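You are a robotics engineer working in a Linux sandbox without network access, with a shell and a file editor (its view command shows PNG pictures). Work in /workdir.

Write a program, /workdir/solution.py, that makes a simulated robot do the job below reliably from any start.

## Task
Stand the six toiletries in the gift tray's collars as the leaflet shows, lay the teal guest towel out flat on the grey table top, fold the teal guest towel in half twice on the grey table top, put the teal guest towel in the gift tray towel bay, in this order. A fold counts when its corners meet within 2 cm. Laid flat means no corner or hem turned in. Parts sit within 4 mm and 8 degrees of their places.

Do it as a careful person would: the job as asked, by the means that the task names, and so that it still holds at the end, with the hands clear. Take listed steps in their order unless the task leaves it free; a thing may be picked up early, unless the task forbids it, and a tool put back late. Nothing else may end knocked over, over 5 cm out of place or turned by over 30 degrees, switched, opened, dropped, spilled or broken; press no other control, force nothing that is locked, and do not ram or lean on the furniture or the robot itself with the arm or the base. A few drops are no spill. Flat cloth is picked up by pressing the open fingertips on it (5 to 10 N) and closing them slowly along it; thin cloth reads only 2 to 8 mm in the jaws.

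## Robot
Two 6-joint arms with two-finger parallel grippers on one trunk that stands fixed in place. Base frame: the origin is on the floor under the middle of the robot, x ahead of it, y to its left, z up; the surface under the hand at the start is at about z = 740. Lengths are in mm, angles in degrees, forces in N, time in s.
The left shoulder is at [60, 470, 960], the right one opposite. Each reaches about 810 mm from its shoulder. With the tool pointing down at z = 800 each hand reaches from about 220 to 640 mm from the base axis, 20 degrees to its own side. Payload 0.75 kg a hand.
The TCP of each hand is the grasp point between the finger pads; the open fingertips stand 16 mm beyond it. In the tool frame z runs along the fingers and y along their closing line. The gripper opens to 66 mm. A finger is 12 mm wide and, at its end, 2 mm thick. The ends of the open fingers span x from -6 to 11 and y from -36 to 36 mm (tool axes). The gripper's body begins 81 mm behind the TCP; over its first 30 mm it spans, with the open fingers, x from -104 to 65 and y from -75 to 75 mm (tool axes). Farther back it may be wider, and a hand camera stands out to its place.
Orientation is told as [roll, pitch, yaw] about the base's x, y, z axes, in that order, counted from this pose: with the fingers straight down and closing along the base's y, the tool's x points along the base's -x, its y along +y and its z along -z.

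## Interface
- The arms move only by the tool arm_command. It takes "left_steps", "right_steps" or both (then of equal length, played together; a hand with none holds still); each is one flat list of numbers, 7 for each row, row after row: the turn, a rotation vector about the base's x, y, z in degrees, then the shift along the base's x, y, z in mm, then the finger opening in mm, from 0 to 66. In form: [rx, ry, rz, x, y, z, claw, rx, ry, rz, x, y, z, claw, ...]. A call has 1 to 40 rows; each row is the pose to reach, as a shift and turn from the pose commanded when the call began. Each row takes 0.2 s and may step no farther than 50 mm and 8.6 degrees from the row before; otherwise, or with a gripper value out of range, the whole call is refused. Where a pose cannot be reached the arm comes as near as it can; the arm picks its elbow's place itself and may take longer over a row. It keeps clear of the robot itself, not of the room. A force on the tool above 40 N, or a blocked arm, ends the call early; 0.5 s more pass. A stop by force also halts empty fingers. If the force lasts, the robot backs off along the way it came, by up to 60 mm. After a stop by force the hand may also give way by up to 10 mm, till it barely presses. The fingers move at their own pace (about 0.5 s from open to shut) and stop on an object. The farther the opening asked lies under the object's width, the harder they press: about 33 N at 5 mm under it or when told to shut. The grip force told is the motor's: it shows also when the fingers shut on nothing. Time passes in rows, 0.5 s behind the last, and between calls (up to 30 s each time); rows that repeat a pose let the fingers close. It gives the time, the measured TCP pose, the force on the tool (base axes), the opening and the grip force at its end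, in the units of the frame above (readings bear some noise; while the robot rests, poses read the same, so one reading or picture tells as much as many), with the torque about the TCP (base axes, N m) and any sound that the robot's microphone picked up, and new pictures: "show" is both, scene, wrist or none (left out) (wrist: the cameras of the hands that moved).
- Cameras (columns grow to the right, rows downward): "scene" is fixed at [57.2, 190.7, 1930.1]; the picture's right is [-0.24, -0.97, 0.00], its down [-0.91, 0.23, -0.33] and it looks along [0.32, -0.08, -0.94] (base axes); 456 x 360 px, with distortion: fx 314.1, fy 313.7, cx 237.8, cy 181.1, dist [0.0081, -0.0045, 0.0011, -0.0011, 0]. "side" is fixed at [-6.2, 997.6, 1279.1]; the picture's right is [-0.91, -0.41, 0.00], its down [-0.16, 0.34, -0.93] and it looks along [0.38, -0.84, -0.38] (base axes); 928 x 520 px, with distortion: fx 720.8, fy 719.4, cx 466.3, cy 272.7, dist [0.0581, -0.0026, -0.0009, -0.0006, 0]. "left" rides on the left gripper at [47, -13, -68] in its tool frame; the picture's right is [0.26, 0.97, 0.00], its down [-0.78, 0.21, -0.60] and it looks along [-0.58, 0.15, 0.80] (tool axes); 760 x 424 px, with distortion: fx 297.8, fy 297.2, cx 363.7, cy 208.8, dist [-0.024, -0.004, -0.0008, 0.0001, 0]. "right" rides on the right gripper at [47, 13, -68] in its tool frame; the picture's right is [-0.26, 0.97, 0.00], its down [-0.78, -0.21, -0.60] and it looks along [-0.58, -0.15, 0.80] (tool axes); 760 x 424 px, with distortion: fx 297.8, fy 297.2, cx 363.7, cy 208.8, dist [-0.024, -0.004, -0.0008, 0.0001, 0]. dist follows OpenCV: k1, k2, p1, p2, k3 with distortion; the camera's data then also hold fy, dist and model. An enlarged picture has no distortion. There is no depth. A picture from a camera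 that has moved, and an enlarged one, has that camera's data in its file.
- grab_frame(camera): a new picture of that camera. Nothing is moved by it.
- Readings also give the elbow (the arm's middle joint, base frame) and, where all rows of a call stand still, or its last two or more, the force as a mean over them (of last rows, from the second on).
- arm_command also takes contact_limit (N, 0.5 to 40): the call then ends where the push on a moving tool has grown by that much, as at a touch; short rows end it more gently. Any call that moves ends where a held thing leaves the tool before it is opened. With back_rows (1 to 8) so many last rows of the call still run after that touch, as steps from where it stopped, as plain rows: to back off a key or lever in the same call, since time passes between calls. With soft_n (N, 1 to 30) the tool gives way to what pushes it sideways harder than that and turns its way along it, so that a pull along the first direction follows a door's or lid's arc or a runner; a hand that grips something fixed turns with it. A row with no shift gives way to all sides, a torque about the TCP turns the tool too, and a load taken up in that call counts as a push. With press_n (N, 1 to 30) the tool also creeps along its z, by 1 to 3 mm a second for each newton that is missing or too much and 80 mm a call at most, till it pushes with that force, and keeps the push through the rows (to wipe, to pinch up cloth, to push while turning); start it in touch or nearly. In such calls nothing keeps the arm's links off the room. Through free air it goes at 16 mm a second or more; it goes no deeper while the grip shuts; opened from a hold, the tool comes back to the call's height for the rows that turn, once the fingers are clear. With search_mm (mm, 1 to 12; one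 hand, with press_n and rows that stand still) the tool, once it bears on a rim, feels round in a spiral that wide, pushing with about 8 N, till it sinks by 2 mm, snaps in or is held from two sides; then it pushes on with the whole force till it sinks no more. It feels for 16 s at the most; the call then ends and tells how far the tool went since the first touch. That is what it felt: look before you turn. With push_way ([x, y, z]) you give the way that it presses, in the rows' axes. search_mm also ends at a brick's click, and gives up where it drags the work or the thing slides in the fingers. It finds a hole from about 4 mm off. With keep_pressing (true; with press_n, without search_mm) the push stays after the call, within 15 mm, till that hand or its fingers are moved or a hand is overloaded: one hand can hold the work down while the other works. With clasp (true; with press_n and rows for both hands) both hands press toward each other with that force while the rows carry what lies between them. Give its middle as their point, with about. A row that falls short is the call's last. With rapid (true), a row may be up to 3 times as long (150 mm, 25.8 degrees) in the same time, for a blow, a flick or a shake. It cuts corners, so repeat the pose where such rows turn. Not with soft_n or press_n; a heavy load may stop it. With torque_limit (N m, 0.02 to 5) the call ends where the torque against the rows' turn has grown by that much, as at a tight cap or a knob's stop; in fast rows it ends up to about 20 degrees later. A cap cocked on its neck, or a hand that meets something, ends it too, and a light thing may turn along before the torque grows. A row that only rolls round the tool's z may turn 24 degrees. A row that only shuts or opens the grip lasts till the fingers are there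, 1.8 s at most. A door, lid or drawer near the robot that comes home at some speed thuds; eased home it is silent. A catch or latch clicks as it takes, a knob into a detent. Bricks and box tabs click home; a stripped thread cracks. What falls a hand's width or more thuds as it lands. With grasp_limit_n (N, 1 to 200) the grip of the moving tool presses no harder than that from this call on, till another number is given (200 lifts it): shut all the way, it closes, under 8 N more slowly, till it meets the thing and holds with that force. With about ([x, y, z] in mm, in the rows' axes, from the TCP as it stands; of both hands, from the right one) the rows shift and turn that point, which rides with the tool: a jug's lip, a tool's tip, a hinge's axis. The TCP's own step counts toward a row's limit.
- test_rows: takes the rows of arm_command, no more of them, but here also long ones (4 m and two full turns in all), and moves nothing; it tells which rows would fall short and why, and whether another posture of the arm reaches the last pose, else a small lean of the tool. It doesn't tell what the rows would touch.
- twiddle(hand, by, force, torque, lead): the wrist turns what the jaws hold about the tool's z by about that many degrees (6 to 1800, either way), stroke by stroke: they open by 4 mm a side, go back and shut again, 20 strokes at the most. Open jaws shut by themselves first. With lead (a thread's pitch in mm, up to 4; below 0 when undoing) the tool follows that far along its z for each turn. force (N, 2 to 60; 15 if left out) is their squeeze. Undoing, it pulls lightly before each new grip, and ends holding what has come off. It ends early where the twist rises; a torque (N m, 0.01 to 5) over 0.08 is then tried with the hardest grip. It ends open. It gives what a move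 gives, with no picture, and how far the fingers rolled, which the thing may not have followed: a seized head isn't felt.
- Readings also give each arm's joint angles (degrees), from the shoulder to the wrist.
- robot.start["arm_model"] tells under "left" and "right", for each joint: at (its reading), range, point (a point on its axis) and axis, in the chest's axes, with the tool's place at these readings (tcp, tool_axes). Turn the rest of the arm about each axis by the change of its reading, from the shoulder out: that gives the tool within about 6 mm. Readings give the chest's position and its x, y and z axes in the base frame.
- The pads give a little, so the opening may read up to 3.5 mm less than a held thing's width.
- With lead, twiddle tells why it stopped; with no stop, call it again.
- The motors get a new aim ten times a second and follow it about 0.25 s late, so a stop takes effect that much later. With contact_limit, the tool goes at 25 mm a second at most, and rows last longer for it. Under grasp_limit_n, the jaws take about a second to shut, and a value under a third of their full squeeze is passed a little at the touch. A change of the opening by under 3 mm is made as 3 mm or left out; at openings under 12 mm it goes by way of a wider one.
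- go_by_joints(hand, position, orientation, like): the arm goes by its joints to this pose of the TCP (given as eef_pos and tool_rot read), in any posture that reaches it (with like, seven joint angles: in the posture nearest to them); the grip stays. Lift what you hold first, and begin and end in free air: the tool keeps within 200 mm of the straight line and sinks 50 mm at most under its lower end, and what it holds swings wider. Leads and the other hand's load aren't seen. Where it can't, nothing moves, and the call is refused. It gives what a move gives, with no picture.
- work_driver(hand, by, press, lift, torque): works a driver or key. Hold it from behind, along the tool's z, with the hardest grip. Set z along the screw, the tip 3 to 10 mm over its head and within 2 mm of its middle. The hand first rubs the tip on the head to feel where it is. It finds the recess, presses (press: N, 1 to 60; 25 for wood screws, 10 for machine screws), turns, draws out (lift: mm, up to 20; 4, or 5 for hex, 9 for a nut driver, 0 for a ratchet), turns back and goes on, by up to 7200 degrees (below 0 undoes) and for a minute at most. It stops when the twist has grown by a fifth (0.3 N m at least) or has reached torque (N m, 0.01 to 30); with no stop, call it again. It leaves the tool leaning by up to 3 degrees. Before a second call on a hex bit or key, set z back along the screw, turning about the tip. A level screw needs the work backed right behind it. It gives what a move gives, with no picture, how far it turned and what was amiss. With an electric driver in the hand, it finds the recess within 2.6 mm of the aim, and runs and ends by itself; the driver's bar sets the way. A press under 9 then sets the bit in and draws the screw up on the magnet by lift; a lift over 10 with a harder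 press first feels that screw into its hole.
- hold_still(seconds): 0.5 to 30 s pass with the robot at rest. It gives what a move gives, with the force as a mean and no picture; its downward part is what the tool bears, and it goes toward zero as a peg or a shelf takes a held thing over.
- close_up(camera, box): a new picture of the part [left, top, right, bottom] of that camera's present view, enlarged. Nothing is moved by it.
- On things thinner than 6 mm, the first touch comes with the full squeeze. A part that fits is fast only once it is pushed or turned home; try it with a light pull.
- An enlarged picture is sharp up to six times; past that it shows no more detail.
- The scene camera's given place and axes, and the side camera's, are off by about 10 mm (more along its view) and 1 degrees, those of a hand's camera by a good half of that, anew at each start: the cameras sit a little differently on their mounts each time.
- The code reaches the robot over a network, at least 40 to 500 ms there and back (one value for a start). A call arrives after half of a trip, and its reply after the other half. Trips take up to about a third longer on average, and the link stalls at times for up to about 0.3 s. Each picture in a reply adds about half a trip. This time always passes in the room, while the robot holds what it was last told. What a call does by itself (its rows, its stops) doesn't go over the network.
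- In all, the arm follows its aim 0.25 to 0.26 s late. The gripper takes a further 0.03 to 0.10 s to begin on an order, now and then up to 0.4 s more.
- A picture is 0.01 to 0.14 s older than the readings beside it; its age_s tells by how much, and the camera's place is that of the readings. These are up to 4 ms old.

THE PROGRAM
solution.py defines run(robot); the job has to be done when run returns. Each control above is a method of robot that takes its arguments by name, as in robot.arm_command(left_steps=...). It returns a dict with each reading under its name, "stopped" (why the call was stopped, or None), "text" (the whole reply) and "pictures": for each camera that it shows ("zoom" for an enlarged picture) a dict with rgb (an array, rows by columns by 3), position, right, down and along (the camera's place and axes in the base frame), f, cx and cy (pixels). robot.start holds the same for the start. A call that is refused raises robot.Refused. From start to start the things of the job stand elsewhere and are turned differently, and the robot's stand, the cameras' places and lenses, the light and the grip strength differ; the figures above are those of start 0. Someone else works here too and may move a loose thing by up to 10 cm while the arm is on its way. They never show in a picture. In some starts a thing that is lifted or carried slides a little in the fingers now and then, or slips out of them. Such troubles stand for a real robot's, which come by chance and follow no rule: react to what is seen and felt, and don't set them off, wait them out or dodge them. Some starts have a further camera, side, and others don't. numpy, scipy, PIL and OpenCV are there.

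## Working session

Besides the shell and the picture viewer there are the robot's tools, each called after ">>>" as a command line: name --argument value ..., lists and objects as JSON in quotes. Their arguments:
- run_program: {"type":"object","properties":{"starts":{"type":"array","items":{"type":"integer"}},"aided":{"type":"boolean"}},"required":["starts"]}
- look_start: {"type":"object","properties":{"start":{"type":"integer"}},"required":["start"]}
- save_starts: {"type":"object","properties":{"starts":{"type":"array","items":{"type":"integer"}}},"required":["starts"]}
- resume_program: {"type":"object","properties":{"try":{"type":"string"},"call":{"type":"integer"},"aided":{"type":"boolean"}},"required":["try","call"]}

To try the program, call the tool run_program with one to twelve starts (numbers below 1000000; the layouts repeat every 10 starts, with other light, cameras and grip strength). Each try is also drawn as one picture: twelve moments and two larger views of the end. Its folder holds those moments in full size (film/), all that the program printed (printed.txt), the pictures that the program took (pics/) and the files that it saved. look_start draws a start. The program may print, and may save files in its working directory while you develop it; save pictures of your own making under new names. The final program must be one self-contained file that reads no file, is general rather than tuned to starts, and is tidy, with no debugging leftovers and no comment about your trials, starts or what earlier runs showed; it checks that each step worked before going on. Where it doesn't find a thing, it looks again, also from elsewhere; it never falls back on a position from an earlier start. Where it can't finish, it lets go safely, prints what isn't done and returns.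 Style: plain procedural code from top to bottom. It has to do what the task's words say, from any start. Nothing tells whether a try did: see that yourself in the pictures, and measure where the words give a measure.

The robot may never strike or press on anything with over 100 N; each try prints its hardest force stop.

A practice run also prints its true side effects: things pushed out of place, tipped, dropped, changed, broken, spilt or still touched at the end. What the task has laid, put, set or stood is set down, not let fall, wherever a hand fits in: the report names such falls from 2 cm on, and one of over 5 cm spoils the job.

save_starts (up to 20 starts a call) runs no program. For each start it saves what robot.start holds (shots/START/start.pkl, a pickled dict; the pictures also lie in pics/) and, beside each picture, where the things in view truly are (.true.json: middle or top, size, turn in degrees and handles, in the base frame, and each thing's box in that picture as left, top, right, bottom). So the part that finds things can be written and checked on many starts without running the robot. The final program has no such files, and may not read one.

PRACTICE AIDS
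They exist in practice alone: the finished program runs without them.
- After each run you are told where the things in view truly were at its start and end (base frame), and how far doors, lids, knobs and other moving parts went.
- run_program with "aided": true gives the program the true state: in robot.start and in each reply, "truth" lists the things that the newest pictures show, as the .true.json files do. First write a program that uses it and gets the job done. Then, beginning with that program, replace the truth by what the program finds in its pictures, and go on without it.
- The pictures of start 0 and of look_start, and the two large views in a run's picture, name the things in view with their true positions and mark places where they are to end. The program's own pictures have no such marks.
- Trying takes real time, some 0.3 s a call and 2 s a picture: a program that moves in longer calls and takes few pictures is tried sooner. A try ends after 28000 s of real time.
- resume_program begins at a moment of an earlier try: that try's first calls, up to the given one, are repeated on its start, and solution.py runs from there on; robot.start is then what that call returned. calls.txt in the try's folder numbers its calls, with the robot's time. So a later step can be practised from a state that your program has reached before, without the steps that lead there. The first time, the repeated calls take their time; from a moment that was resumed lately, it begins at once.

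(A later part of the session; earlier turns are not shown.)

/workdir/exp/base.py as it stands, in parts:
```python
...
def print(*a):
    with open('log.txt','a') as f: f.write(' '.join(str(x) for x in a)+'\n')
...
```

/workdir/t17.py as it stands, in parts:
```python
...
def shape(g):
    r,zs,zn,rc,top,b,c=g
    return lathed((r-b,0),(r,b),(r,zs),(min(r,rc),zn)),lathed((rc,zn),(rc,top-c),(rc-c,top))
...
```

>>> run_program --starts '[100,101,102,103,104,105,106,107,108,109]' --aided false

```text
start 100: the program ran to its end; ended at 1028 s after 645 calls; force stops 0; side effects: none; picture: runs/080_start100/film.png
truly, at the start (base frame, mm): small shower gel bottle middle [404.0, 226.0, 783.0], turned 6.0 degrees; small bath foam bottle middle [337.0, 403.0, 783.0], turned -108.0 degrees; rose soap carton middle [345.0, 283.0, 775.0], turned -160.0 degrees; body butter jar middle [664.0, 196.0, 760.0], turned 5.0 degrees; lip balm stick middle [549.0, 191.0, 773.0], turned -90.0 degrees; bath oil vial middle [565.0, 140.0, 772.0], turned -149.0 degrees; teal guest towel middle [350.0, -66.0, 762.0], its own corners [[333.0, 12.0, 743.0], [299.0, -99.0, 747.0], [292.0, -217.0, 749.0], [383.0, 17.0, 746.0]], 25% lying open; grey table top top [528.0, -100.0, 740.0], turned 90.0 degrees; gift tray towel bay top [328.0, -410.0, 746.0], turned 90.0 degrees; gift tray middle [363.0, -410.0, 755.0], turned -90.0 degrees; gift set leaflet middle [665.0, -140.0, 873.0], turned -96.0 degrees; folded orange t-shirt middle [369.0, 1030.0, 791.0], turned -90.0 degrees; folded orange t-shirt middle [370.0, 1025.0, 771.0], turned -89.0 degrees; folded orange t-shirt middle [368.0, 1032.0, 750.0], turned -91.0 degrees
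truly, at the end (base frame, mm): small shower gel bottle middle [463.0, -297.0, 789.0], turned -10.0 degrees; small bath foam bottle middle [463.0, -336.0, 789.0], turned -148.0 degrees; rose soap carton middle [463.0, -391.0, 781.0], turned 90.0 degrees; body butter jar middle [463.0, -451.0, 766.0], turned -41.0 degrees; lip balm stick middle [463.0, -493.0, 779.0], turned -45.0 degrees; bath oil vial middle [463.0, -524.0, 778.0], turned 151.0 degrees; teal guest towel middle [318.0, -406.0, 758.0], its own corners [[389.0, -312.0, 755.0], [371.0, -322.0, 769.0], [396.0, -333.0, 749.0], [386.0, -313.0, 750.0]], 27% lying open; grey table top top [528.0, -100.0, 740.0], turned 90.0 degrees; gift tray towel bay top [325.0, -409.0, 746.0], turned 90.0 degrees; gift tray middle [360.0, -409.0, 755.0], turned -90.0 degrees
All done.

start 101: the program ran to its end; ended at 1245 s after 704 calls; force stops 0; side effects: none; picture: runs/080_start101/film.png
truly, at the start (base frame, mm): small shower gel bottle middle [383.0, 390.0, 783.0], turned 75.0 degrees; small bath foam bottle middle [301.0, 250.0, 783.0], turned -65.0 degrees; rose soap carton middle [551.0, 297.0, 775.0], turned 161.0 degrees; body butter jar middle [328.0, 551.0, 760.0], turned -42.0 degrees; lip balm stick middle [395.0, 243.0, 773.0], turned -49.0 degrees; bath oil vial middle [421.0, 338.0, 772.0], turned -77.0 degrees; teal guest towel middle [494.0, 59.0, 763.0], its own corners [[453.0, 135.0, 743.0], [442.0, 30.0, 743.0], [499.0, -85.0, 743.0], [501.0, 133.0, 751.0]], 22% lying open; grey table top top [578.0, 50.0, 740.0], turned 90.0 degrees; gift tray towel bay top [378.0, -260.0, 746.0], turned 90.0 degrees; gift tray middle [413.0, -260.0, 755.0], turned -90.0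 degrees; gift set leaflet middle [715.0, -3.0, 873.0], turned -100.0 degrees
truly, at the end (base frame, mm): small shower gel bottle middle [513.0, -149.0, 789.0], turned 91.0 degrees; small bath foam bottle middle [514.0, -188.0, 789.0], turned 9.0 degrees; rose soap carton middle [514.0, -242.0, 781.0], turned 90.0 degrees; body butter jar middle [513.0, -301.0, 766.0], turned -163.0 degrees; lip balm stick middle [512.0, -345.0, 779.0], turned -48.0 degrees; bath oil vial middle [512.0, -376.0, 778.0], turned -92.0 degrees; teal guest towel middle [370.0, -257.0, 758.0], its own corners [[450.0, -193.0, 762.0], [442.0, -171.0, 759.0], [445.0, -175.0, 754.0], [447.0, -182.0, 749.0]], 27% lying open; grey table top top [578.0, 50.0, 740.0], turned 90.0 degrees; gift tray towel bay top [376.0, -260.0, 746.0], turned 90.0 degrees; gift tray middle [411.0, -260.0, 755.0], turned -90.0 degrees
All done.

start 102: the program ran to its end; ended at 2356 s after 1172 calls; force stops 0; side effects: none; picture: runs/080_start102/film.png
truly, at the start (base frame, mm): small shower gel bottle middle [459.0, 267.0, 783.0], turned -23.0 degrees; small bath foam bottle middle [376.0, 422.0, 783.0], turned -178.0 degrees; rose soap carton middle [388.0, 276.0, 775.0], turned 26.0 degrees; body butter jar middle [587.0, 319.0, 760.0], turned -4.0 degrees; lip balm stick middle [432.0, 26.0, 773.0], turned 161.0 degrees; bath oil vial middle [316.0, 249.0, 772.0], turned -89.0 degrees; teal guest towel middle [466.0, -22.0, 765.0], its own corners [[398.0, 113.0, 743.0], [397.0, -35.0, 744.0], [368.0, -99.0, 743.0], [525.0, 55.0, 766.0]], 25% lying open; grey table top top [528.0, -100.0, 740.0], turned 90.0 degrees; gift tray towel bay top [328.0, -410.0, 746.0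], turned 90.0 degrees; gift tray middle [363.0, -410.0, 755.0], turned -90.0 degrees; gift set leaflet middle [743.0, -200.0, 873.0], turned -93.0 degrees
truly, at the end (base frame, mm): small shower gel bottle middle [464.0, -300.0, 789.0], turned -23.0 degrees; small bath foam bottle middle [463.0, -340.0, 789.0], turned 152.0 degrees; rose soap carton middle [463.0, -394.0, 781.0], turned -91.0 degrees; body butter jar middle [463.0, -452.0, 766.0], turned -20.0 degrees; lip balm stick middle [462.0, -496.0, 779.0], turned -168.0 degrees; bath oil vial middle [461.0, -527.0, 778.0], turned -119.0 degrees; teal guest towel middle [311.0, -404.0, 758.0], its own corners [[381.0, -307.0, 756.0], [368.0, -322.0, 772.0], [379.0, -323.0, 749.0], [368.0, -306.0, 750.0]], 28% lying open; grey table top top [528.0, -100.0, 740.0], turned 90.0 degrees; gift tray towel bay top [326.0, -411.0, 746.0], turned 89.0 degrees; gift tray middle [361.0, -411.0, 755.0], turned -91.0 degrees
All done.

start 103: the program ran to its end; ended at 1480 s after 712 calls; force stops 0; side effects: none; picture: runs/080_start103/film.png
truly, at the start (base frame, mm): small shower gel bottle middle [376.0, 194.0, 783.0], turned -1.0 degrees; small bath foam bottle middle [289.0, 106.0, 783.0], turned 83.0 degrees; rose soap carton middle [463.0, 451.0, 775.0], turned -19.0 degrees; body butter jar middle [371.0, 474.0, 760.0], turned -73.0 degrees; lip balm stick middle [327.0, 321.0, 773.0], turned -27.0 degrees; bath oil vial middle [456.0, 303.0, 772.0], turned -76.0 degrees; teal guest towel middle [413.0, 78.0, 764.0], its own corners [[409.0, 170.0, 743.0], [353.0, 70.0, 743.0], [336.0, -48.0, 745.0], [441.0, 131.0, 785.0]], 23% lying open; grey table top top [528.0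, 0.0, 740.0], turned 90.0 degrees; gift tray towel bay top [328.0, -310.0, 746.0], turned 90.0 degrees; gift tray middle [363.0, -310.0, 755.0], turned -90.0 degrees
truly, at the end (base frame, mm): small shower gel bottle middle [468.0, -198.0, 789.0], turned 59.0 degrees; small bath foam bottle middle [468.0, -239.0, 789.0], turned 98.0 degrees; rose soap carton middle [469.0, -292.0, 781.0], turned -90.0 degrees; body butter jar middle [468.0, -352.0, 766.0], turned -103.0 degrees; lip balm stick middle [468.0, -394.0, 779.0], turned -27.0 degrees; bath oil vial middle [469.0, -426.0, 778.0], turned -46.0 degrees; teal guest towel middle [325.0, -315.0, 758.0], its own corners [[382.0, -218.0, 758.0], [396.0, -237.0, 769.0], [402.0, -237.0, 749.0], [393.0, -221.0, 756.0]], 27% lying open; grey table top top [528.0, 0.0, 740.0], turned 90.0 degrees; gift tray towel bay top [331.0, -310.0, 746.0], turned 90.0 degrees; gift tray middle [366.0, -310.0, 755.0], turned -90.0 degrees
All done.

start 104: the program ran to its end; ended at 2192 s after 1129 calls; force stops 0; side effects: none; picture: runs/080_start104/film.png
truly, at the start (base frame, mm): small shower gel bottle middle [235.0, 135.0, 783.0], turned 0.0 degrees; small bath foam bottle middle [358.0, 194.0, 783.0], turned -62.0 degrees; rose soap carton middle [485.0, 322.0, 775.0], turned -39.0 degrees; body butter jar middle [384.0, 310.0, 760.0], turned 85.0 degrees; lip balm stick middle [307.0, 203.0, 773.0], turned -31.0 degrees; bath oil vial middle [424.0, 175.0, 772.0], turned 145.0 degrees; teal guest towel middle [437.0, -62.0, 763.0], its own corners [[453.0, 15.0, 743.0], [384.0, -62.0, 743.0], [354.0, -191.0, 746.0], [492.0, 0.0, 776.0]], 23% lying open; grey table top top [528.0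, -100.0, 740.0], turned 90.0 degrees; gift tray towel bay top [328.0, -410.0, 746.0], turned 90.0 degrees; gift set leaflet middle [630.0, -201.0, 873.0], turned -92.0 degrees; gift tray middle [363.0, -410.0, 755.0], turned -90.0 degrees
truly, at the end (base frame, mm): small shower gel bottle middle [463.0, -298.0, 789.0], turned -30.0 degrees; small bath foam bottle middle [463.0, -337.0, 789.0], turned -80.0 degrees; rose soap carton middle [462.0, -391.0, 781.0], turned -90.0 degrees; body butter jar middle [464.0, -450.0, 766.0], turned 86.0 degrees; lip balm stick middle [464.0, -493.0, 779.0], turned -16.0 degrees; bath oil vial middle [463.0, -525.0, 778.0], turned 174.0 degrees; teal guest towel middle [315.0, -409.0, 758.0], its own corners [[246.0, -316.0, 762.0], [247.0, -331.0, 769.0], [238.0, -332.0, 749.0], [250.0, -318.0, 755.0]], 27% lying open; grey table top top [528.0, -100.0, 740.0], turned 90.0 degrees; gift tray towel bay top [326.0, -410.0, 746.0], turned 90.0 degrees; gift tray middle [361.0, -410.0, 755.0], turned -90.0 degrees
All done.

start 105: the program ran to its end; ended at 199 s after 121 calls; force stops 0; side effects: none; picture: runs/080_start105/film.png
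truly, at the start (base frame, mm): small shower gel bottle middle [331.0, 206.0, 783.0], turned -180.0 degrees; small bath foam bottle middle [604.0, 280.0, 783.0], turned 174.0 degrees; rose soap carton middle [248.0, 127.0, 775.0], turned -129.0 degrees; body butter jar middle [405.0, 505.0, 760.0], turned 37.0 degrees; lip balm stick middle [470.0, 314.0, 773.0], turned -5.0 degrees; bath oil vial middle [388.0, 397.0, 772.0], turned -114.0 degrees; teal guest towel middle [426.0, 37.0, 763.0], its own corners [[430.0, 118.0, 743.0], [364.0, 31.0, 743.0], [350.0, -80.0, 743.0], [460.0, 94.0, 767.0]], 24% lying open; grey table top top [528.0, 0.0, 740.0], turned 90.0 degrees; gift tray towel bay top [328.0, -310.0, 746.0], turned 90.0 degrees; gift tray middle [363.0, -310.0, 755.0], turned -90.0 degrees; gift set leaflet middle [632.0, -94.0, 873.0], turned -86.0 degrees
truly, at the end (base frame, mm): small shower gel bottle middle [331.0, 206.0, 783.0], turned -180.0 degrees; small bath foam bottle middle [604.0, 280.0, 783.0], turned 174.0 degrees; rose soap carton middle [248.0, 127.0, 775.0], turned -129.0 degrees; body butter jar middle [405.0, 505.0, 760.0], turned 37.0 degrees; lip balm stick middle [470.0, 314.0, 773.0], turned -5.0 degrees; bath oil vial middle [388.0, 397.0, 772.0], turned -114.0 degrees; teal guest towel middle [426.0, 37.0, 763.0], its own corners [[430.0, 118.0, 743.0], [364.0, 31.0, 743.0], [350.0, -80.0, 743.0], [460.0, 94.0, 767.0]], 24% lying open; grey table top top [528.0, 0.0, 740.0], turned 90.0 degrees; gift tray towel bay top [328.0, -310.0, 746.0], turned 90.0 degrees; gift tray middle [363.0, -310.0, 755.0], turned -90.0 degrees
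Stopped: the cameras do not agree on where the tray is
Not done: stand the shower gel in its collar; stand the bath foam in its collar; stand the soap in its collar; stand the body butter in its collar; stand the lip balm in its collar; stand the bath oil in its collar; lay the towel out flat; fold the towel in half; fold the towel in half again; put the towel in its bay

start 106: the program ran to its end; ended at 923 s after 549 calls; force stops 0; side effects: none; picture: runs/080_start106/film.png
truly, at the start (base frame, mm): small shower gel bottle middle [350.0, 229.0, 783.0], turned -61.0 degrees; small bath foam bottle middle [420.0, 474.0, 783.0], turned -27.0 degrees; rose soap carton middle [550.0, 140.0, 775.0], turned -123.0 degrees; body butter jar middle [353.0, 147.0, 760.0], turned 10.0 degrees; lip balm stick middle [657.0, 324.0, 773.0], turned -133.0 degrees; bath oil vial middle [437.0, 264.0, 772.0], turned 11.0 degrees; teal guest towel middle [467.0, 2.0, 763.0], its own corners [[428.0, 80.0, 743.0], [416.0, -29.0, 743.0], [480.0, -146.0, 744.0], [485.0, 84.0, 751.0]], 22% lying open; grey table top top [628.0, 0.0, 740.0], turned 90.0 degrees; gift tray towel bay top [428.0, -310.0, 746.0], turned 90.0 degrees; gift tray middle [463.0, -310.0, 755.0], turned -90.0 degrees
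truly, at the end (base frame, mm): small shower gel bottle middle [562.0, -197.0, 789.0], turned -46.0 degrees; small bath foam bottle middle [562.0, -237.0, 789.0], turned -60.0 degrees; rose soap carton middle [562.0, -290.0, 781.0], turned -90.0 degrees; body butter jar middle [563.0, -349.0, 766.0], turned 43.0 degrees; lip balm stick middle [562.0, -393.0, 779.0], turned -150.0 degrees; bath oil vial middle [563.0, -424.0, 778.0], turned 10.0 degrees; teal guest towel middle [413.0, -309.0, 758.0], its own corners [[497.0, -237.0, 764.0], [488.0, -218.0, 761.0], [475.0, -216.0, 754.0], [478.0, -232.0, 749.0]], 29% lying open; grey table top top [628.0, 0.0, 740.0], turned 90.0 degrees; gift tray towel bay top [426.0, -309.0, 746.0], turned 90.0 degrees; gift tray middle [461.0, -309.0, 755.0], turned -90.0 degrees
All done.

start 107: the program ran to its end; ended at 2521 s after 1328 calls; force stops 0; side effects: none; picture: runs/080_start107/film.png
truly, at the start (base frame, mm): small shower gel bottle middle [601.0, 364.0, 783.0], turned 160.0 degrees; small bath foam bottle middle [347.0, 56.0, 783.0], turned -140.0 degrees; rose soap carton middle [392.0, 288.0, 775.0], turned -168.0 degrees; body butter jar middle [484.0, 290.0, 760.0], turned -180.0 degrees; lip balm stick middle [403.0, 89.0, 773.0], turned -122.0 degrees; bath oil vial middle [569.0, 123.0, 772.0], turned -107.0 degrees; teal guest towel middle [491.0, 12.0, 763.0], its own corners [[491.0, 92.0, 743.0], [435.0, 4.0, 743.0], [422.0, -125.0, 748.0], [542.0, 89.0, 748.0]], 23% lying open; grey table top top [578.0, -50.0, 740.0], turned 90.0 degrees; gift tray towel bay top [378.0, -360.0, 746.0], turned 90.0 degrees; gift tray middle [413.0, -360.0, 755.0], turned -90.0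 degrees
truly, at the end (base frame, mm): small shower gel bottle middle [517.0, -247.0, 789.0], turned 172.0 degrees; small bath foam bottle middle [517.0, -289.0, 789.0], turned -111.0 degrees; rose soap carton middle [517.0, -342.0, 781.0], turned 90.0 degrees; body butter jar middle [517.0, -401.0, 766.0], turned 135.0 degrees; lip balm stick middle [518.0, -444.0, 779.0], turned -92.0 degrees; bath oil vial middle [517.0, -476.0, 778.0], turned -81.0 degrees; teal guest towel middle [372.0, 96.0, 743.0], its own corners [[245.0, 270.0, 759.0], [521.0, 273.0, 743.0], [517.0, -82.0, 745.0], [226.0, -79.0, 743.0]], 98% lying open; grey table top top [578.0, -50.0, 740.0], turned 90.0 degrees; gift tray towel bay top [380.0, -360.0, 746.0], turned 90.0 degrees; gift tray middle [415.0, -360.0, 755.0], turned -90.0 degrees
Stopped: the time is up
Not done: lay the towel out flat; fold the towel in half; fold the towel in half again; put the towel in its bay

start 108: the program ran to its end; ended at 1940 s after 941 calls; force stops 0; side effects: none; picture: runs/080_start108/film.png
truly, at the start (base frame, mm): small shower gel bottle middle [365.0, 186.0, 783.0], turned 171.0 degrees; small bath foam bottle middle [486.0, 189.0, 783.0], turned 138.0 degrees; rose soap carton middle [455.0, 261.0, 775.0], turned -11.0 degrees; body butter jar middle [483.0, 16.0, 760.0], turned 115.0 degrees; lip balm stick middle [462.0, 317.0, 773.0], turned 52.0 degrees; bath oil vial middle [294.0, 125.0, 772.0], turned 94.0 degrees; teal guest towel middle [362.0, -147.0, 764.0], its own corners [[359.0, -67.0, 743.0], [306.0, -154.0, 743.0], [308.0, -286.0, 743.0], [415.0, -75.0, 753.0]], 23% lying open; grey table top top [528.0, -150.0, 740.0], turned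 90.0 degrees; gift tray towel bay top [328.0, -460.0, 746.0], turned 90.0 degrees; gift tray middle [363.0, -460.0, 755.0], turned -90.0 degrees; gift set leaflet middle [709.0, -93.0, 873.0], turned -81.0 degrees
truly, at the end (base frame, mm): small shower gel bottle middle [469.0, -346.0, 789.0], turned -174.0 degrees; small bath foam bottle middle [468.0, -386.0, 789.0], turned 169.0 degrees; rose soap carton middle [468.0, -440.0, 781.0], turned -90.0 degrees; body butter jar middle [469.0, -499.0, 766.0], turned 160.0 degrees; lip balm stick middle [469.0, -543.0, 779.0], turned 6.0 degrees; bath oil vial middle [469.0, -574.0, 778.0], turned 109.0 degrees; teal guest towel middle [323.0, -456.0, 758.0], its own corners [[389.0, -368.0, 761.0], [400.0, -388.0, 772.0], [405.0, -374.0, 749.0], [394.0, -370.0, 754.0]], 26% lying open; grey table top top [528.0, -150.0, 740.0], turned 90.0 degrees; gift tray towel bay top [331.0, -458.0, 746.0], turned 90.0 degrees; gift tray middle [366.0, -458.0, 755.0], turned -90.0 degrees
All done.

start 109: the program ran to its end; ended at 859 s after 532 calls; force stops 0; side effects: none; picture: runs/080_start109/film.png
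truly, at the start (base frame, mm): small shower gel bottle middle [323.0, 174.0, 783.0], turned -100.0 degrees; small bath foam bottle middle [418.0, 210.0, 783.0], turned 65.0 degrees; rose soap carton middle [560.0, 125.0, 775.0], turned 84.0 degrees; body butter jar middle [418.0, 56.0, 760.0], turned 114.0 degrees; lip balm stick middle [387.0, -16.0, 773.0], turned 167.0 degrees; bath oil vial middle [488.0, 65.0, 772.0], turned 116.0 degrees; teal guest towel middle [510.0, -163.0, 763.0], its own corners [[491.0, -81.0, 743.0], [454.0, -178.0, 743.0], [457.0, -306.0, 749.0], [539.0, -93.0, 750.0]], 23% lying open; grey table top top [578.0, -150.0, 740.0], turned 90.0 degrees; gift tray towel bay top [378.0, -460.0, 746.0], turned 90.0 degrees; gift tray middle [413.0, -460.0, 755.0], turned -90.0 degrees
truly, at the end (base frame, mm): small shower gel bottle middle [515.0, -348.0, 789.0], turned -85.0 degrees; small bath foam bottle middle [516.0, -388.0, 789.0], turned 34.0 degrees; rose soap carton middle [516.0, -442.0, 781.0], turned 90.0 degrees; body butter jar middle [516.0, -501.0, 766.0], turned 158.0 degrees; lip balm stick middle [516.0, -543.0, 779.0], turned -164.0 degrees; bath oil vial middle [516.0, -576.0, 778.0], turned 161.0 degrees; teal guest towel middle [362.0, -458.0, 758.0], its own corners [[435.0, -386.0, 768.0], [426.0, -375.0, 769.0], [433.0, -368.0, 754.0], [427.0, -369.0, 749.0]], 27% lying open; grey table top top [578.0, -150.0, 740.0], turned 90.0 degrees; gift tray towel bay top [378.0, -460.0, 746.0], turned 90.0 degrees; gift tray middle [413.0, -460.0, 755.0], turned -90.0 degrees
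All done.
```

```bash
cd /workdir; python3 - <<'E'
import numpy as np
D={100:[[389,-312,755],[371,-322,769],[396,-333,749],[386,-313,750]],
101:[[450,-193,762],[442,-171,759],[445,-175,754],[447,-182,749]],
102:[[381,-307,756],[368,-322,772],[379,-323,749],[368,-306,750]],
103:[[382,-218,758],[396,-237,769],[402,-237,749],[393,-221,756]],
104:[[246,-316,762],[247,-331,769],[238,-332,749],[250,-318,755]],
106:[[497,-237,764],[488,-218,761],[475,-216,754],[478,-232,749]],
108:[[389,-368,761],[400,-388,772],[405,-374,749],[394,-370,754]],
109:[[435,-386,768],[426,-375,769],[433,-368,754],[427,-369,749]]}
for k,C in D.items():
    C=np.array(C,float); d=np.linalg.norm(C[:,None,:2]-C[:,:2],axis=2); d3=np.linalg.norm(C[:,None]-C,axis=2)
    print(k,'xy spread %.1f'%d.max(),'3d %.1f'%d3.max(),'adjacent',[round(d[i,(i+1)%4]) for i in range(4)])
E
grep -n "do not agree" -B48 -A8 solution.py; cat runs/080_start105/calls.txt | awk '{print $1,$2,$4}' | tr '\n' ';' | cut -c1-3000; ls runs/080_start105/pics | grep png | tr '\n' ' '
```

```text
100 xy spread 27.3 3d 33.9 adjacent [21, 27, 22, 3]
101 xy spread 23.4 3d 23.6 adjacent [23, 5, 7, 11]
102 xy spread 20.2 3d 27.2 adjacent [20, 11, 20, 13]
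103 xy spread 27.6 3d 29.0 adjacent [24, 6, 18, 11]
104 xy spread 18.4 3d 22.1 adjacent [15, 9, 18, 4]
106 xy spread 30.4 3d 32.0 adjacent [21, 13, 16, 20]
108 xy spread 22.8 3d 27.4 adjacent [23, 15, 12, 5]
109 xy spread 18.8 3d 26.7 adjacent [14, 10, 6, 19]
1056-            behind_tray = high[0] > middle[0] + TRAY_HALF and low[2] < 1060
1057-            free = (low > ([90, -640, 890] if hand == "right" else [90, -150, 920])).all() and not behind_tray
1058-            if free and slack(hand, pose) > 8 and abs(read_joints(hand, pose)[5]) < 115:
1059-                poses.append(pose)
1060-    if len(poses) < count:
1061-        raise GiveUp("the %s hand cannot look at the tray" % hand)
1062-    q = np.array([read_joints(hand, pose) for pose in poses]) * [1, 1, 1, 1, 1, 0.6]
1063-    chosen = [int(np.linalg.norm(q - q.mean(0), axis=1).argmin())]
1064-    while len(chosen) < count:
1065-        chosen.append(int(np.linalg.norm(q[:, None] - q[chosen], axis=2).min(1).argmax()))
1066-    return [poses[i] for i in chosen[:1] + sorted(chosen[1:], key=lambda i: q[i, 5])]
1067-
1068-
1069-def agree_on_tray(views):
1070-    """Calibrate from these views of the tray; tells whether enough of each hand's agree."""
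1071-    for doubt in (60, 5):
1072-        guesses = [as_taken(view, S["tray"]) if doubt < 10 else S["tray"] for view in views]
1073-        fits = [fit_tray(view, guess, doubt) for view, guess in zip(views, guesses)]
1074-        sightings = [(view, pose, firmness) for view, (pose, share, firmness) in zip(views, fits) if share > 0.35]
1075-        if not sightings:
1076-            return False
1077-        misfits = calibrate(sightings)
1078-    agreeing = [view["name"] for (view, _, _), misfit in zip(sightings, misfits) if misfit < 6]
1079-    return all(agreeing.count(hand) >= 6 for hand in HANDS)
1080-
1081-
1082-def learn_the_rig():
1083-    """Look at the tray from many poses and work out where the hands and the cameras really are."""
1084-    for _ in range(3):
1085-        find_tray()
1086-        views = []
1087-        for hand in ("right", "left"):
1088-            whole = []
1089-            for number, pose in enumerate(viewpoints(hand, 8)):
1090-                travel(hand, pose, pace=42)
1091-                if number in (0, 4):
1092-                    whole.append(look(hand))
1093-                    learn_balance(whole[-1])
1094-                if hand == "right" and number == 0:
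1095-                    sides = [chain(S["tray"], (np.zeros(3), turn(Z * yaw))) for yaw in (0, 90, 180, 270)]
1096-                    S["tray"] = max(sides, key=lambda side: fit_tray(whole[0], side, 60)[1])
1097-                if hand == "left" and number == 0:
1098-                    views.append(look("scene", tray_points(90)))
1099-                views.append(look(hand, tray_points(60)))
1100-            S["camera"][hand]["fingers"] = find_fingers(hand, whole)[0]
1101-            park(hand)
1102-        if agree_on_tray(views):
1103-            return
1104:    raise GiveUp("the cameras do not agree on where the tray is")
1105-
1106-
1107-def overview(hand, number=0, points=None):
1108-    """A picture of the table from high over it; the numbers give different standpoints."""
1109-    x, y, yaw, tilt = ((-110, 330, -25, -5), (-110, 150, -30, 0), (-60, 480, -5, -12), (-130, 220, 20, -5),
1110-                       (-40, 250, -60, -10))[number % 5]
1111-    goal = np.array([S["tray"][0][0] + x, SIDE[hand] * y, 1070]), attitude(SIDE[hand] * yaw, tilt)
1112-    S["arm"][hand]["claw"] = 66.0
1 0.2 grab_frame;2 2.0 arm_command;3 2.3 grab_frame;4 3.0 grab_frame;5 6.1 arm_command;6 6.3 grab_frame;7 8.8 arm_command;8 9.0 grab_frame;9 13.2 arm_command;10 13.4 grab_frame;11 17.1 arm_command;12 17.4 grab_frame;13 17.7 grab_frame;14 21.9 arm_command;15 22.1 grab_frame;16 26.2 arm_command;17 26.5 grab_frame;18 30.0 arm_command;19 30.2 grab_frame;20 32.8 arm_command;21 36.7 arm_command;22 36.9 grab_frame;23 37.3 close_up;24 37.8 close_up;25 40.7 arm_command;26 40.9 close_up;27 43.6 arm_command;28 43.9 close_up;29 46.4 arm_command;30 46.6 close_up;31 48.7 arm_command;32 49.0 grab_frame;33 49.4 close_up;34 52.0 arm_command;35 52.3 close_up;36 54.7 arm_command;37 55.0 close_up;38 56.9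 arm_command;39 57.1 close_up;40 61.4 arm_command;41 66.3 grab_frame;42 68.4 arm_command;43 68.7 grab_frame;44 69.4 grab_frame;45 72.5 arm_command;46 72.7 grab_frame;47 75.2 arm_command;48 75.4 grab_frame;49 79.5 arm_command;50 79.7 grab_frame;51 83.5 arm_command;52 83.7 grab_frame;53 84.0 grab_frame;54 88.1 arm_command;55 88.5 grab_frame;56 92.5 arm_command;57 92.8 grab_frame;58 96.2 arm_command;59 96.4 grab_frame;60 99.0 arm_command;61 103.2 arm_command;62 103.4 grab_frame;63 103.9 close_up;64 104.3 close_up;65 107.2 arm_command;66 107.4 close_up;67 110.1 arm_command;68 110.4 close_up;69 112.9 arm_command;70 113.2 close_up;71 115.2 arm_command;72 115.5 grab_frame;73 115.9 close_up;74 118.3 arm_command;75 118.6 close_up;76 121.1 arm_command;77 121.4 close_up;78 123.1 arm_command;79 123.3 close_up;80 127.5 arm_command;81 132.2 grab_frame;82 134.2 arm_command;83 134.5 grab_frame;84 135.2 grab_frame;85 138.5 arm_command;86 138.8 grab_frame;87 141.2 arm_command;88 141.5 grab_frame;89 145.6 arm_command;90 145.8 grab_frame;91 149.5 arm_command;92 149.7 grab_frame;93 150.1 grab_frame;94 154.3 arm_command;95 154.5 grab_frame;96 158.6 arm_command;97 158.8 grab_frame;98 162.3 arm_command;99 162.5 grab_frame;100 165.1 arm_command;101 168.9 arm_command;102 169.2 grab_frame;103 169.6 close_up;104 169.9 close_up;105 172.8 arm_command;106 173.1 close_up;107 176.0 arm_command;108 176.2 close_up;109 178.8 arm_command;110 179.0 close_up;111 181.1 arm_command;112 181.3 grab_frame;113 181.7 close_up;114 184.2 arm_command;115 184.5 close_up;116 186.9 arm_command;117 187.2 close_up;118 188.9 arm_command;119 189.2 close_up;120 193.2 arm_command;121 198.7 arm_command;
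000_left.png 000_right.png 000_scene.png 000_side.png 001_scene.png 003_right.png 004_right.png 007_right.png 009_right.png 012_right.png 014_right.png 015_right.png 018_right.png 020_right.png 023_right.png 027_left.png 028_zoom.png 029_zoom.png 031_zoom.png 034_zoom.png 036_zoom.png 039_left.png 040_zoom.png 042_zoom.png 045_zoom.png 047_zoom.png 050_scene.png 052_right.png 053_right.png 056_right.png 058_right.png 061_right.png 063_right.png 064_right.png 067_right.png 069_right.png 072_right.png 076_left.png 077_zoom.png 078_zoom.png 080_zoom.png 083_zoom.png 085_zoom.png 087_left.png 088_zoom.png 091_zoom.png 093_zoom.png 095_zoom.png 098_scene.png 100_right.png 101_right.png 103_right.png 106_right.png 108_right.png 111_right.png 112_right.png 114_right.png 117_right.png 119_right.png 123_left.png 124_zoom.png 125_zoom.png 127_zoom.png 129_zoom.png 132_zoom.png 134_left.png 135_zoom.png 137_zoom.png 139_zoom.png 142_zoom.png 
```

View /workdir/runs/080_start105/film.png

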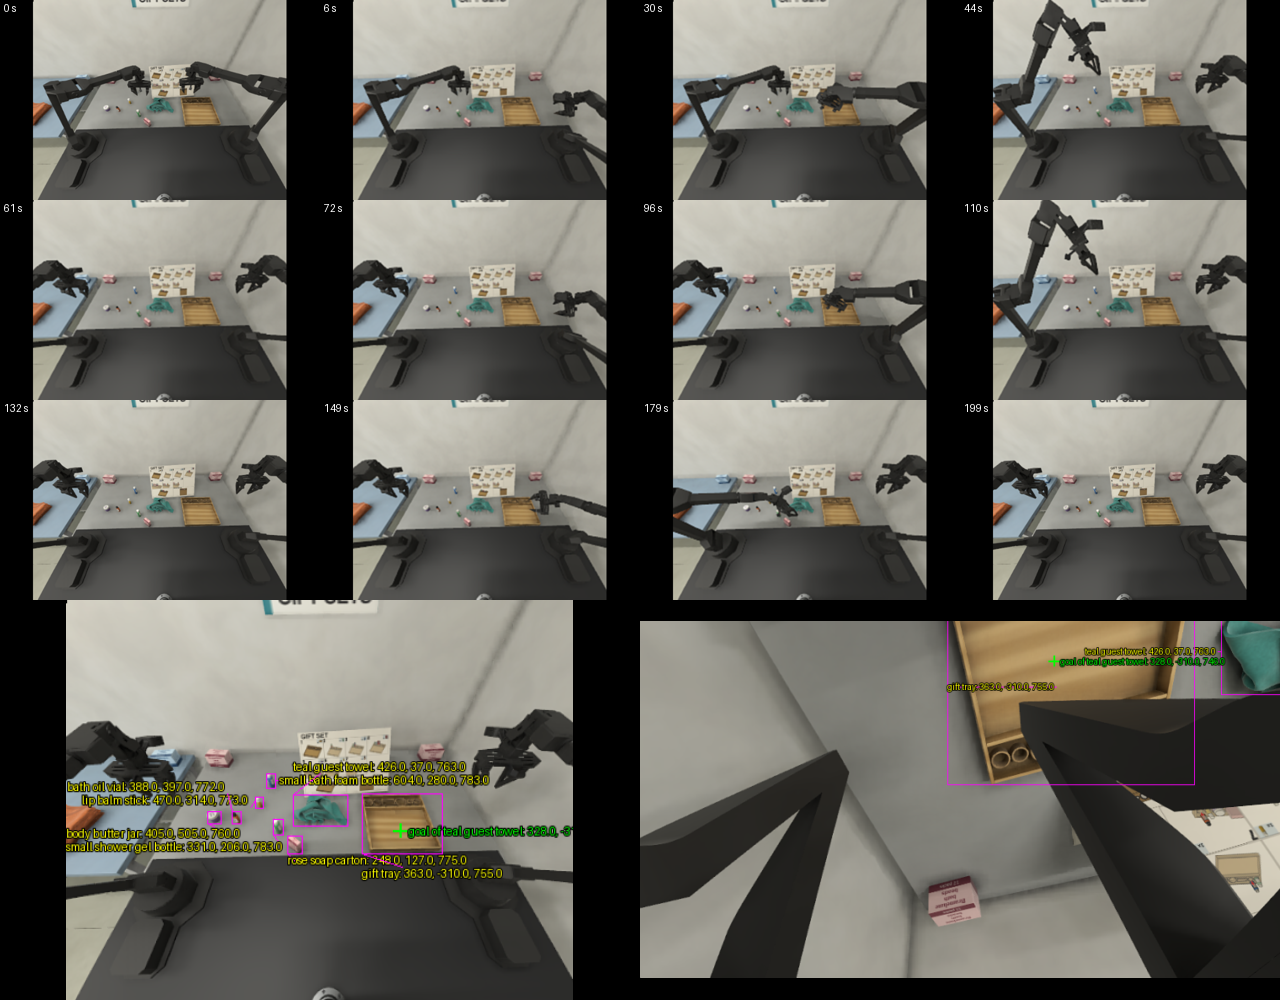

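```bash
cd /workdir; grep -n "^def view_of" -A22 solution.py; grep -n "^def calibrate" -A48 solution.py; grep -n "^def as_taken" -A10 solution.py;  grep -n "^def fit_tray" -A50 solution.py; grep -n "^def find_tray" -A26 solution.py; grep -n "^def look(" -A26 solution.py; cat runs/080_start105/pics/028_zoom.json | cut -c1-600; head -3 runs/080_start105/calls.txt
```

```text
310:def view_of(name, picture):
311-    camera = S["camera"][name]
312-    q = joints(name, chain(camera_pose(picture), inverse(camera["given"]))) if name in HANDS else None
313-    rgb = cv2.GaussianBlur(picture["rgb"].astype(np.float32), (0, 0), 0.7)
314-    return dict(lens_of(picture), name=name, q=q, pose=lens_pose(name, q), raw=rgb,
315-                rgb=rgb * camera["balance"].astype(np.float32), opening=opening(name) if name in HANDS else None)
316-
317-
318-def look(name, points=None):
319-    """A new picture; with points, one that is enlarged as far as it can be to show them all."""
320-    if points is not None:
321-        lens = S["camera"][name]["lens"]
322-        pixels = project(dict(lens, pose=lens_pose(name, joints_now(name) if name in HANDS else None)), points)
323-        low, high = pixels.min(0), pixels.max(0)
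324-        half = lens["size"] / 2 * max(((high - low) / lens["size"]).max(), 1 / 6)
325-        if (half < 0.45 * lens["size"]).all():
326-            middle = np.clip((low + high) / 2, half, lens["size"] - half)
327-            box = [int(round(v)) for v in (*(middle - half), *(middle + half))]
328-            return view_of(name, S["robot"].close_up(camera=name, box=box)["pictures"]["zoom"])
329-    return view_of(name, S["robot"].grab_frame(camera=name)["pictures"][name])
330-
331-
332-def learn_balance(view):
624:def calibrate(sightings):
625-    """Find the joints' offsets, the cameras' errors and the tray's pose that explain all sightings
626-    of the tray at once. A sighting is (view, the tray's pose in it, the firmness of that pose)."""
627-    spread = np.r_[([0.8] * 3 + [2.5] * 3) * 2, [0.6] * 6, [1.0] * 3 + [12] * 3]
628-    weights = []
629-    for view, pose, firmness in sightings:
630-        play = np.diag(np.square([0.15] * 3 + [0.8] * 3))
631-        if view["name"] == "scene":
632-            ray = np.r_[0, 0, 0, unit(pose[0] - view["pose"][0])]
633-            play += np.diag([1.0, 1, 0, 0, 0, 0]) + 100 * np.outer(ray, ray)
634-        weights.append(np.linalg.cholesky(np.linalg.inv(np.linalg.inv(firmness + 1e-6 * np.eye(6)) + play)).T)
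635-
636-    def adopt(values):
637-        for i, hand in enumerate(HANDS):
638-            S["arm"][hand]["offsets"] = values[6 * i:6 + 6 * i]
639-            S["camera"][hand]["error"] = values[12 + 3 * i:15 + 3 * i]
640-        S["camera"]["scene"]["error"] = values[18:24]
641-        S["tray"] = level_pose(values[24:])
642-
643-    def misfit(values):
644-        adopt(values)
645-        errors = [weight @ step_between(pose, as_taken(view, S["tray"]))
646-                  for (view, pose, _), weight in zip(sightings, weights)]
647-        return np.concatenate(errors + [values[:24] / spread])
648-
649-    start = np.r_[np.zeros(24), S["tray"][0][:2], bearing(S["tray"][1][:, 0])]
650-    for loss in ("soft_l1", "cauchy"):
651-        result = least_squares(misfit, start, loss=loss, f_scale=2.0, x_scale=np.r_[spread, 10, 10, 1], max_nfev=15)
652-        start = result.x
653-    adopt(result.x)
654-    return np.abs(result.fun[:6 * len(sightings)]).reshape(-1, 6).max(1)
655-
656-
657-# ---------------------------------------------------------------- the leaflet
658-
659-DRAWINGS = np.array([[-151, 214], [-50, 208], [50, 208], [151, 210], [-155, 109], [-68, 108], [27, 108],
660-                     [-101, 40], [102, 42]])  # the middles of the trays drawn on the page
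661-
662-
663-def on_page(spots):
664-    """Points of the leaflet, from how far right of its middle and how far up its page they lie."""
665-    spots = np.asarray(spots, float)
666-    return np.stack([0.451 * spots[..., 1], -spots[..., 0], 0.892 * spots[..., 1]], axis=-1)
667-
668-
669-def leaflet_points():
670-    page = on_page(block(np.linspace(-210, 210, 22), np.linspace(0, 297, 16), (0,)))
671-    prop = page[np.abs(page[:, 1]) > 200] * [-0.44, 1, 1] + 193 * X
672-    return placed(S["leaflet"], np.r_[page, prop]) if S["leaflet"] else np.empty((0, 3))
619:def as_taken(view, pose):
620-    """Where a view that was taken before the latest calibration has a true pose."""
621-    return chain(view["pose"], chain(inverse(lens_pose(view["name"], view["q"])), pose))
622-
623-
624-def calibrate(sightings):
625-    """Find the joints' offsets, the cameras' errors and the tray's pose that explain all sightings
626-    of the tray at once. A sighting is (view, the tray's pose in it, the firmness of that pose)."""
627-    spread = np.r_[([0.8] * 3 + [2.5] * 3) * 2, [0.6] * 6, [1.0] * 3 + [12] * 3]
628-    weights = []
629-    for view, pose, firmness in sightings:
584:def fit_tray(view, guess, doubt, hidden=False):
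585-    """The tray's pose as this view has it, from a guess that may be off by doubt mm."""
586-    blind = np.where(behind_fingers(view) | hidden, np.nan, 0).astype(np.float32)
587-    wood, light = tint(view["rgb"], WOOD, 0.8) + blind, brightness(view["rgb"]) + blind
588-    box = block((-TRAY_HALF, TRAY_HALF), (-TRAY_HALF, TRAY_HALF), (0, TRAY_RIM))
589-    tops = joined([wall_edges()] + [collar_edges(name) for name in COLLARS])
590-    wooden = np.minimum(wood, 0.06)
591-    reaches = [r for r in (60, 45, 30, 20, 12, 8, 5, 3) if r <= doubt]
592-    pose, _, _ = fit_edges(view, guess, lambda pose: [(wooden, 0.02, *silhouette(view, pose, box, 4))],
593-                           reaches, [doubt / 40] * 3 + [doubt / 2, doubt / 2, doubt / 8])
594-    return fit_edges(view, pose, lambda pose: [(np.minimum(wood, 0.12), 0.025, *silhouette(view, pose, box, 4)),
595-                                               (light, 0.06, *tops)], (3, 3, 2, 1.5, 1)[0 if doubt else 2:], [0.5] * 3 + [5] * 3)
596-
597-
598-def search_tray(view):
599-    """The pose of the wooden square in the view, but for which side has the collars; None if there is none."""
600-    low, high, cell = np.array([0, -1000]), np.array([950, 800]), 5.0
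601-    wood = np.nan_to_num(from_above(view, tint(view["rgb"], WOOD), low, high, TABLE + 15, cell)) > 0.04
602-    offsets = block(np.arange(-250, 251, cell), np.arange(-250, 251, cell), (0,))
603-    best = (0.3, None)
604-    for yaw in range(-45, 45, 3):
605-        out = np.abs(offsets @ turn(Z * yaw)).max(1).reshape(101, 101)
606-        inner, border = out < TRAY_HALF, (out > TRAY_HALF + 10) & (out < TRAY_HALF + 35)
607-        score = cv2.filter2D(wood.astype(np.float32), -1, inner / inner.sum() - border / border.sum(),
608-                             borderType=cv2.BORDER_CONSTANT)
609-        if score.max() > best[0]:
610-            spot = low + cell * np.array(np.unravel_index(score.argmax(), score.shape))
611-            best = (score.max(), (at(spot, TABLE), turn(Z * yaw)))
612-    return best[1]
613-
614-
615-def level_pose(values):
616-    return at(values, TABLE), turn(Z * values[2])
617-
618-
619-def as_taken(view, pose):
620-    """Where a view that was taken before the latest calibration has a true pose."""
621-    return chain(view["pose"], chain(inverse(lens_pose(view["name"], view["q"])), pose))
622-
623-
624-def calibrate(sightings):
625-    """Find the joints' offsets, the cameras' errors and the tray's pose that explain all sightings
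626-    of the tray at once. A sighting is (view, the tray's pose in it, the firmness of that pose)."""
627-    spread = np.r_[([0.8] * 3 + [2.5] * 3) * 2, [0.6] * 6, [1.0] * 3 + [12] * 3]
628-    weights = []
629-    for view, pose, firmness in sightings:
630-        play = np.diag(np.square([0.15] * 3 + [0.8] * 3))
631-        if view["name"] == "scene":
632-            ray = np.r_[0, 0, 0, unit(pose[0] - view["pose"][0])]
633-            play += np.diag([1.0, 1, 0, 0, 0, 0]) + 100 * np.outer(ray, ray)
634-        weights.append(np.linalg.cholesky(np.linalg.inv(np.linalg.inv(firmness + 1e-6 * np.eye(6)) + play)).T)
1031:def find_tray():
1032-    """Find the tray roughly, with the scene camera or else with the right hand's."""
1033-    for name in ("scene", "right"):
1034-        view = look(name)
1035-        guess = search_tray(view)
1036-        if guess is not None:
1037-            S["tray"] = guess
1038-            return
1039-    for y in (-400, -100):
1040-        go("right", (np.array([300.0, y, 1100]), attitude(facing("right", np.array([300.0, y, 0])))))
1041-        guess = search_tray(look("right"))
1042-        if guess is not None:
1043-            S["tray"] = guess
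1044-            return
1045-    raise GiveUp("the gift tray is nowhere to be seen")
1046-
1047-
1048-def viewpoints(hand, count):
1049-    """Poses of the hand that see the tray and differ in their joints as much as they can."""
1050-    middle, poses = S["tray"][0], []
1051-    for yaw, tilt, roll in block(np.arange(-120, 81, 20), np.arange(-25, 46, 14), (-30, -15, 0, 15, 30)):
1052-        for distance in (300, 380) if hand == "right" else (460, 530, 600, 680, 760):
1053-            pose = pose_to_see(hand, middle, attitude(yaw, tilt, roll), distance)
1054-            corners = np.r_[placed(pose, PALM_CORNERS), [pose[0]]]
1055-            low, high = corners.min(0), corners.max(0)
1056-            behind_tray = high[0] > middle[0] + TRAY_HALF and low[2] < 1060
1057-            free = (low > ([90, -640, 890] if hand == "right" else [90, -150, 920])).all() and not behind_tray
318:def look(name, points=None):
319-    """A new picture; with points, one that is enlarged as far as it can be to show them all."""
320-    if points is not None:
321-        lens = S["camera"][name]["lens"]
322-        pixels = project(dict(lens, pose=lens_pose(name, joints_now(name) if name in HANDS else None)), points)
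323-        low, high = pixels.min(0), pixels.max(0)
324-        half = lens["size"] / 2 * max(((high - low) / lens["size"]).max(), 1 / 6)
325-        if (half < 0.45 * lens["size"]).all():
326-            middle = np.clip((low + high) / 2, half, lens["size"] - half)
327-            box = [int(round(v)) for v in (*(middle - half), *(middle + half))]
328-            return view_of(name, S["robot"].close_up(camera=name, box=box)["pictures"]["zoom"])
329-    return view_of(name, S["robot"].grab_frame(camera=name)["pictures"][name])
330-
331-
332-def learn_balance(view):
333-    """Take the grey of the table for the camera's white."""
334-    pixels = view["raw"][::3, ::3].reshape(-1, 3)
335-    bright = pixels.max(1)
336-    grey = pixels[(bright > 70) & (bright < 245) & (np.ptp(pixels, axis=1) < 0.22 * bright)]
337-    if len(grey) > 500:
338-        S["camera"][view["name"]]["balance"] = np.median(grey.mean(1, keepdims=True) / grey, axis=0)
339-    view["rgb"] = view["raw"] * S["camera"][view["name"]]["balance"].astype(np.float32)
340-
341-
342-def project(view, points):
343-    local = (np.asarray(points, float) - view["pose"][0]) @ view["pose"][1]
344-    flat = local[..., :2] / np.maximum(local[..., 2:], 1.0)
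{"position": [-120.7, -1.7, 1490.0], "right": [-0.0199, -0.9998, 0.0], "down": [-0.7698, 0.0153, -0.6381], "along": [0.638, -0.0127, -0.7699], "f": 681.7, "cx": -41.4, "cy": 91.7, "age_s": 0.076}
1 0.2 s grab_frame
2 2.0 s arm_command
3 2.3 s grab_frame
```

```bash
cd /workdir; python3 - <<'E'
import cv2,numpy as np
fs='004_right 007_right 009_right 012_right 015_right 018_right 020_right 023_right 029_zoom 031_zoom 034_zoom 036_zoom 040_zoom 042_zoom 045_zoom 047_zoom'.split()
T=[]
for f in fs:
    im=cv2.imread(f'runs/080_start105/pics/{f}.png'); s=min(380/im.shape[1],230/im.shape[0]); im=cv2.resize(im,None,fx=s,fy=s,interpolation=cv2.INTER_AREA)
    t=np.zeros((230,380,3),np.uint8); t[:im.shape[0],:im.shape[1]]=im[:230,:380]; T.append(t)
cv2.imwrite('/tmp/m105.png',np.vstack([np.hstack(T[i:i+4]) for i in range(0,16,4)]))
E
```

```text
(no output)
```

View /tmp/m105.png

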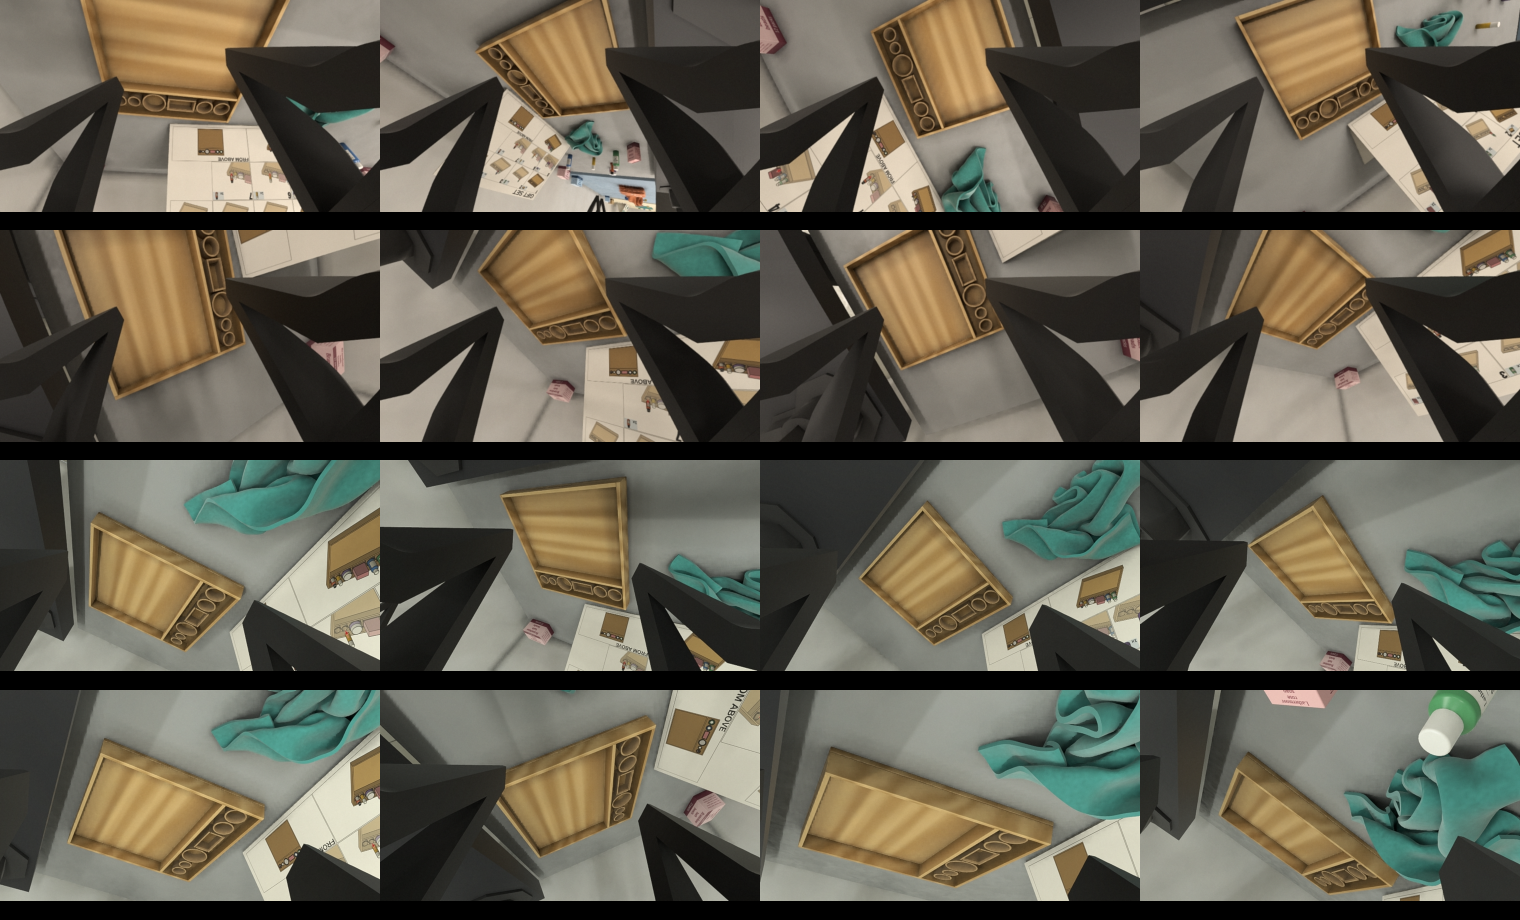

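>>> save_starts --starts '[105]'

```text
shots/105: start.pkl, pics/000_scene.true.json, pics/000_right.true.json, pics/000_left.true.json, pics/000_side.true.json
```

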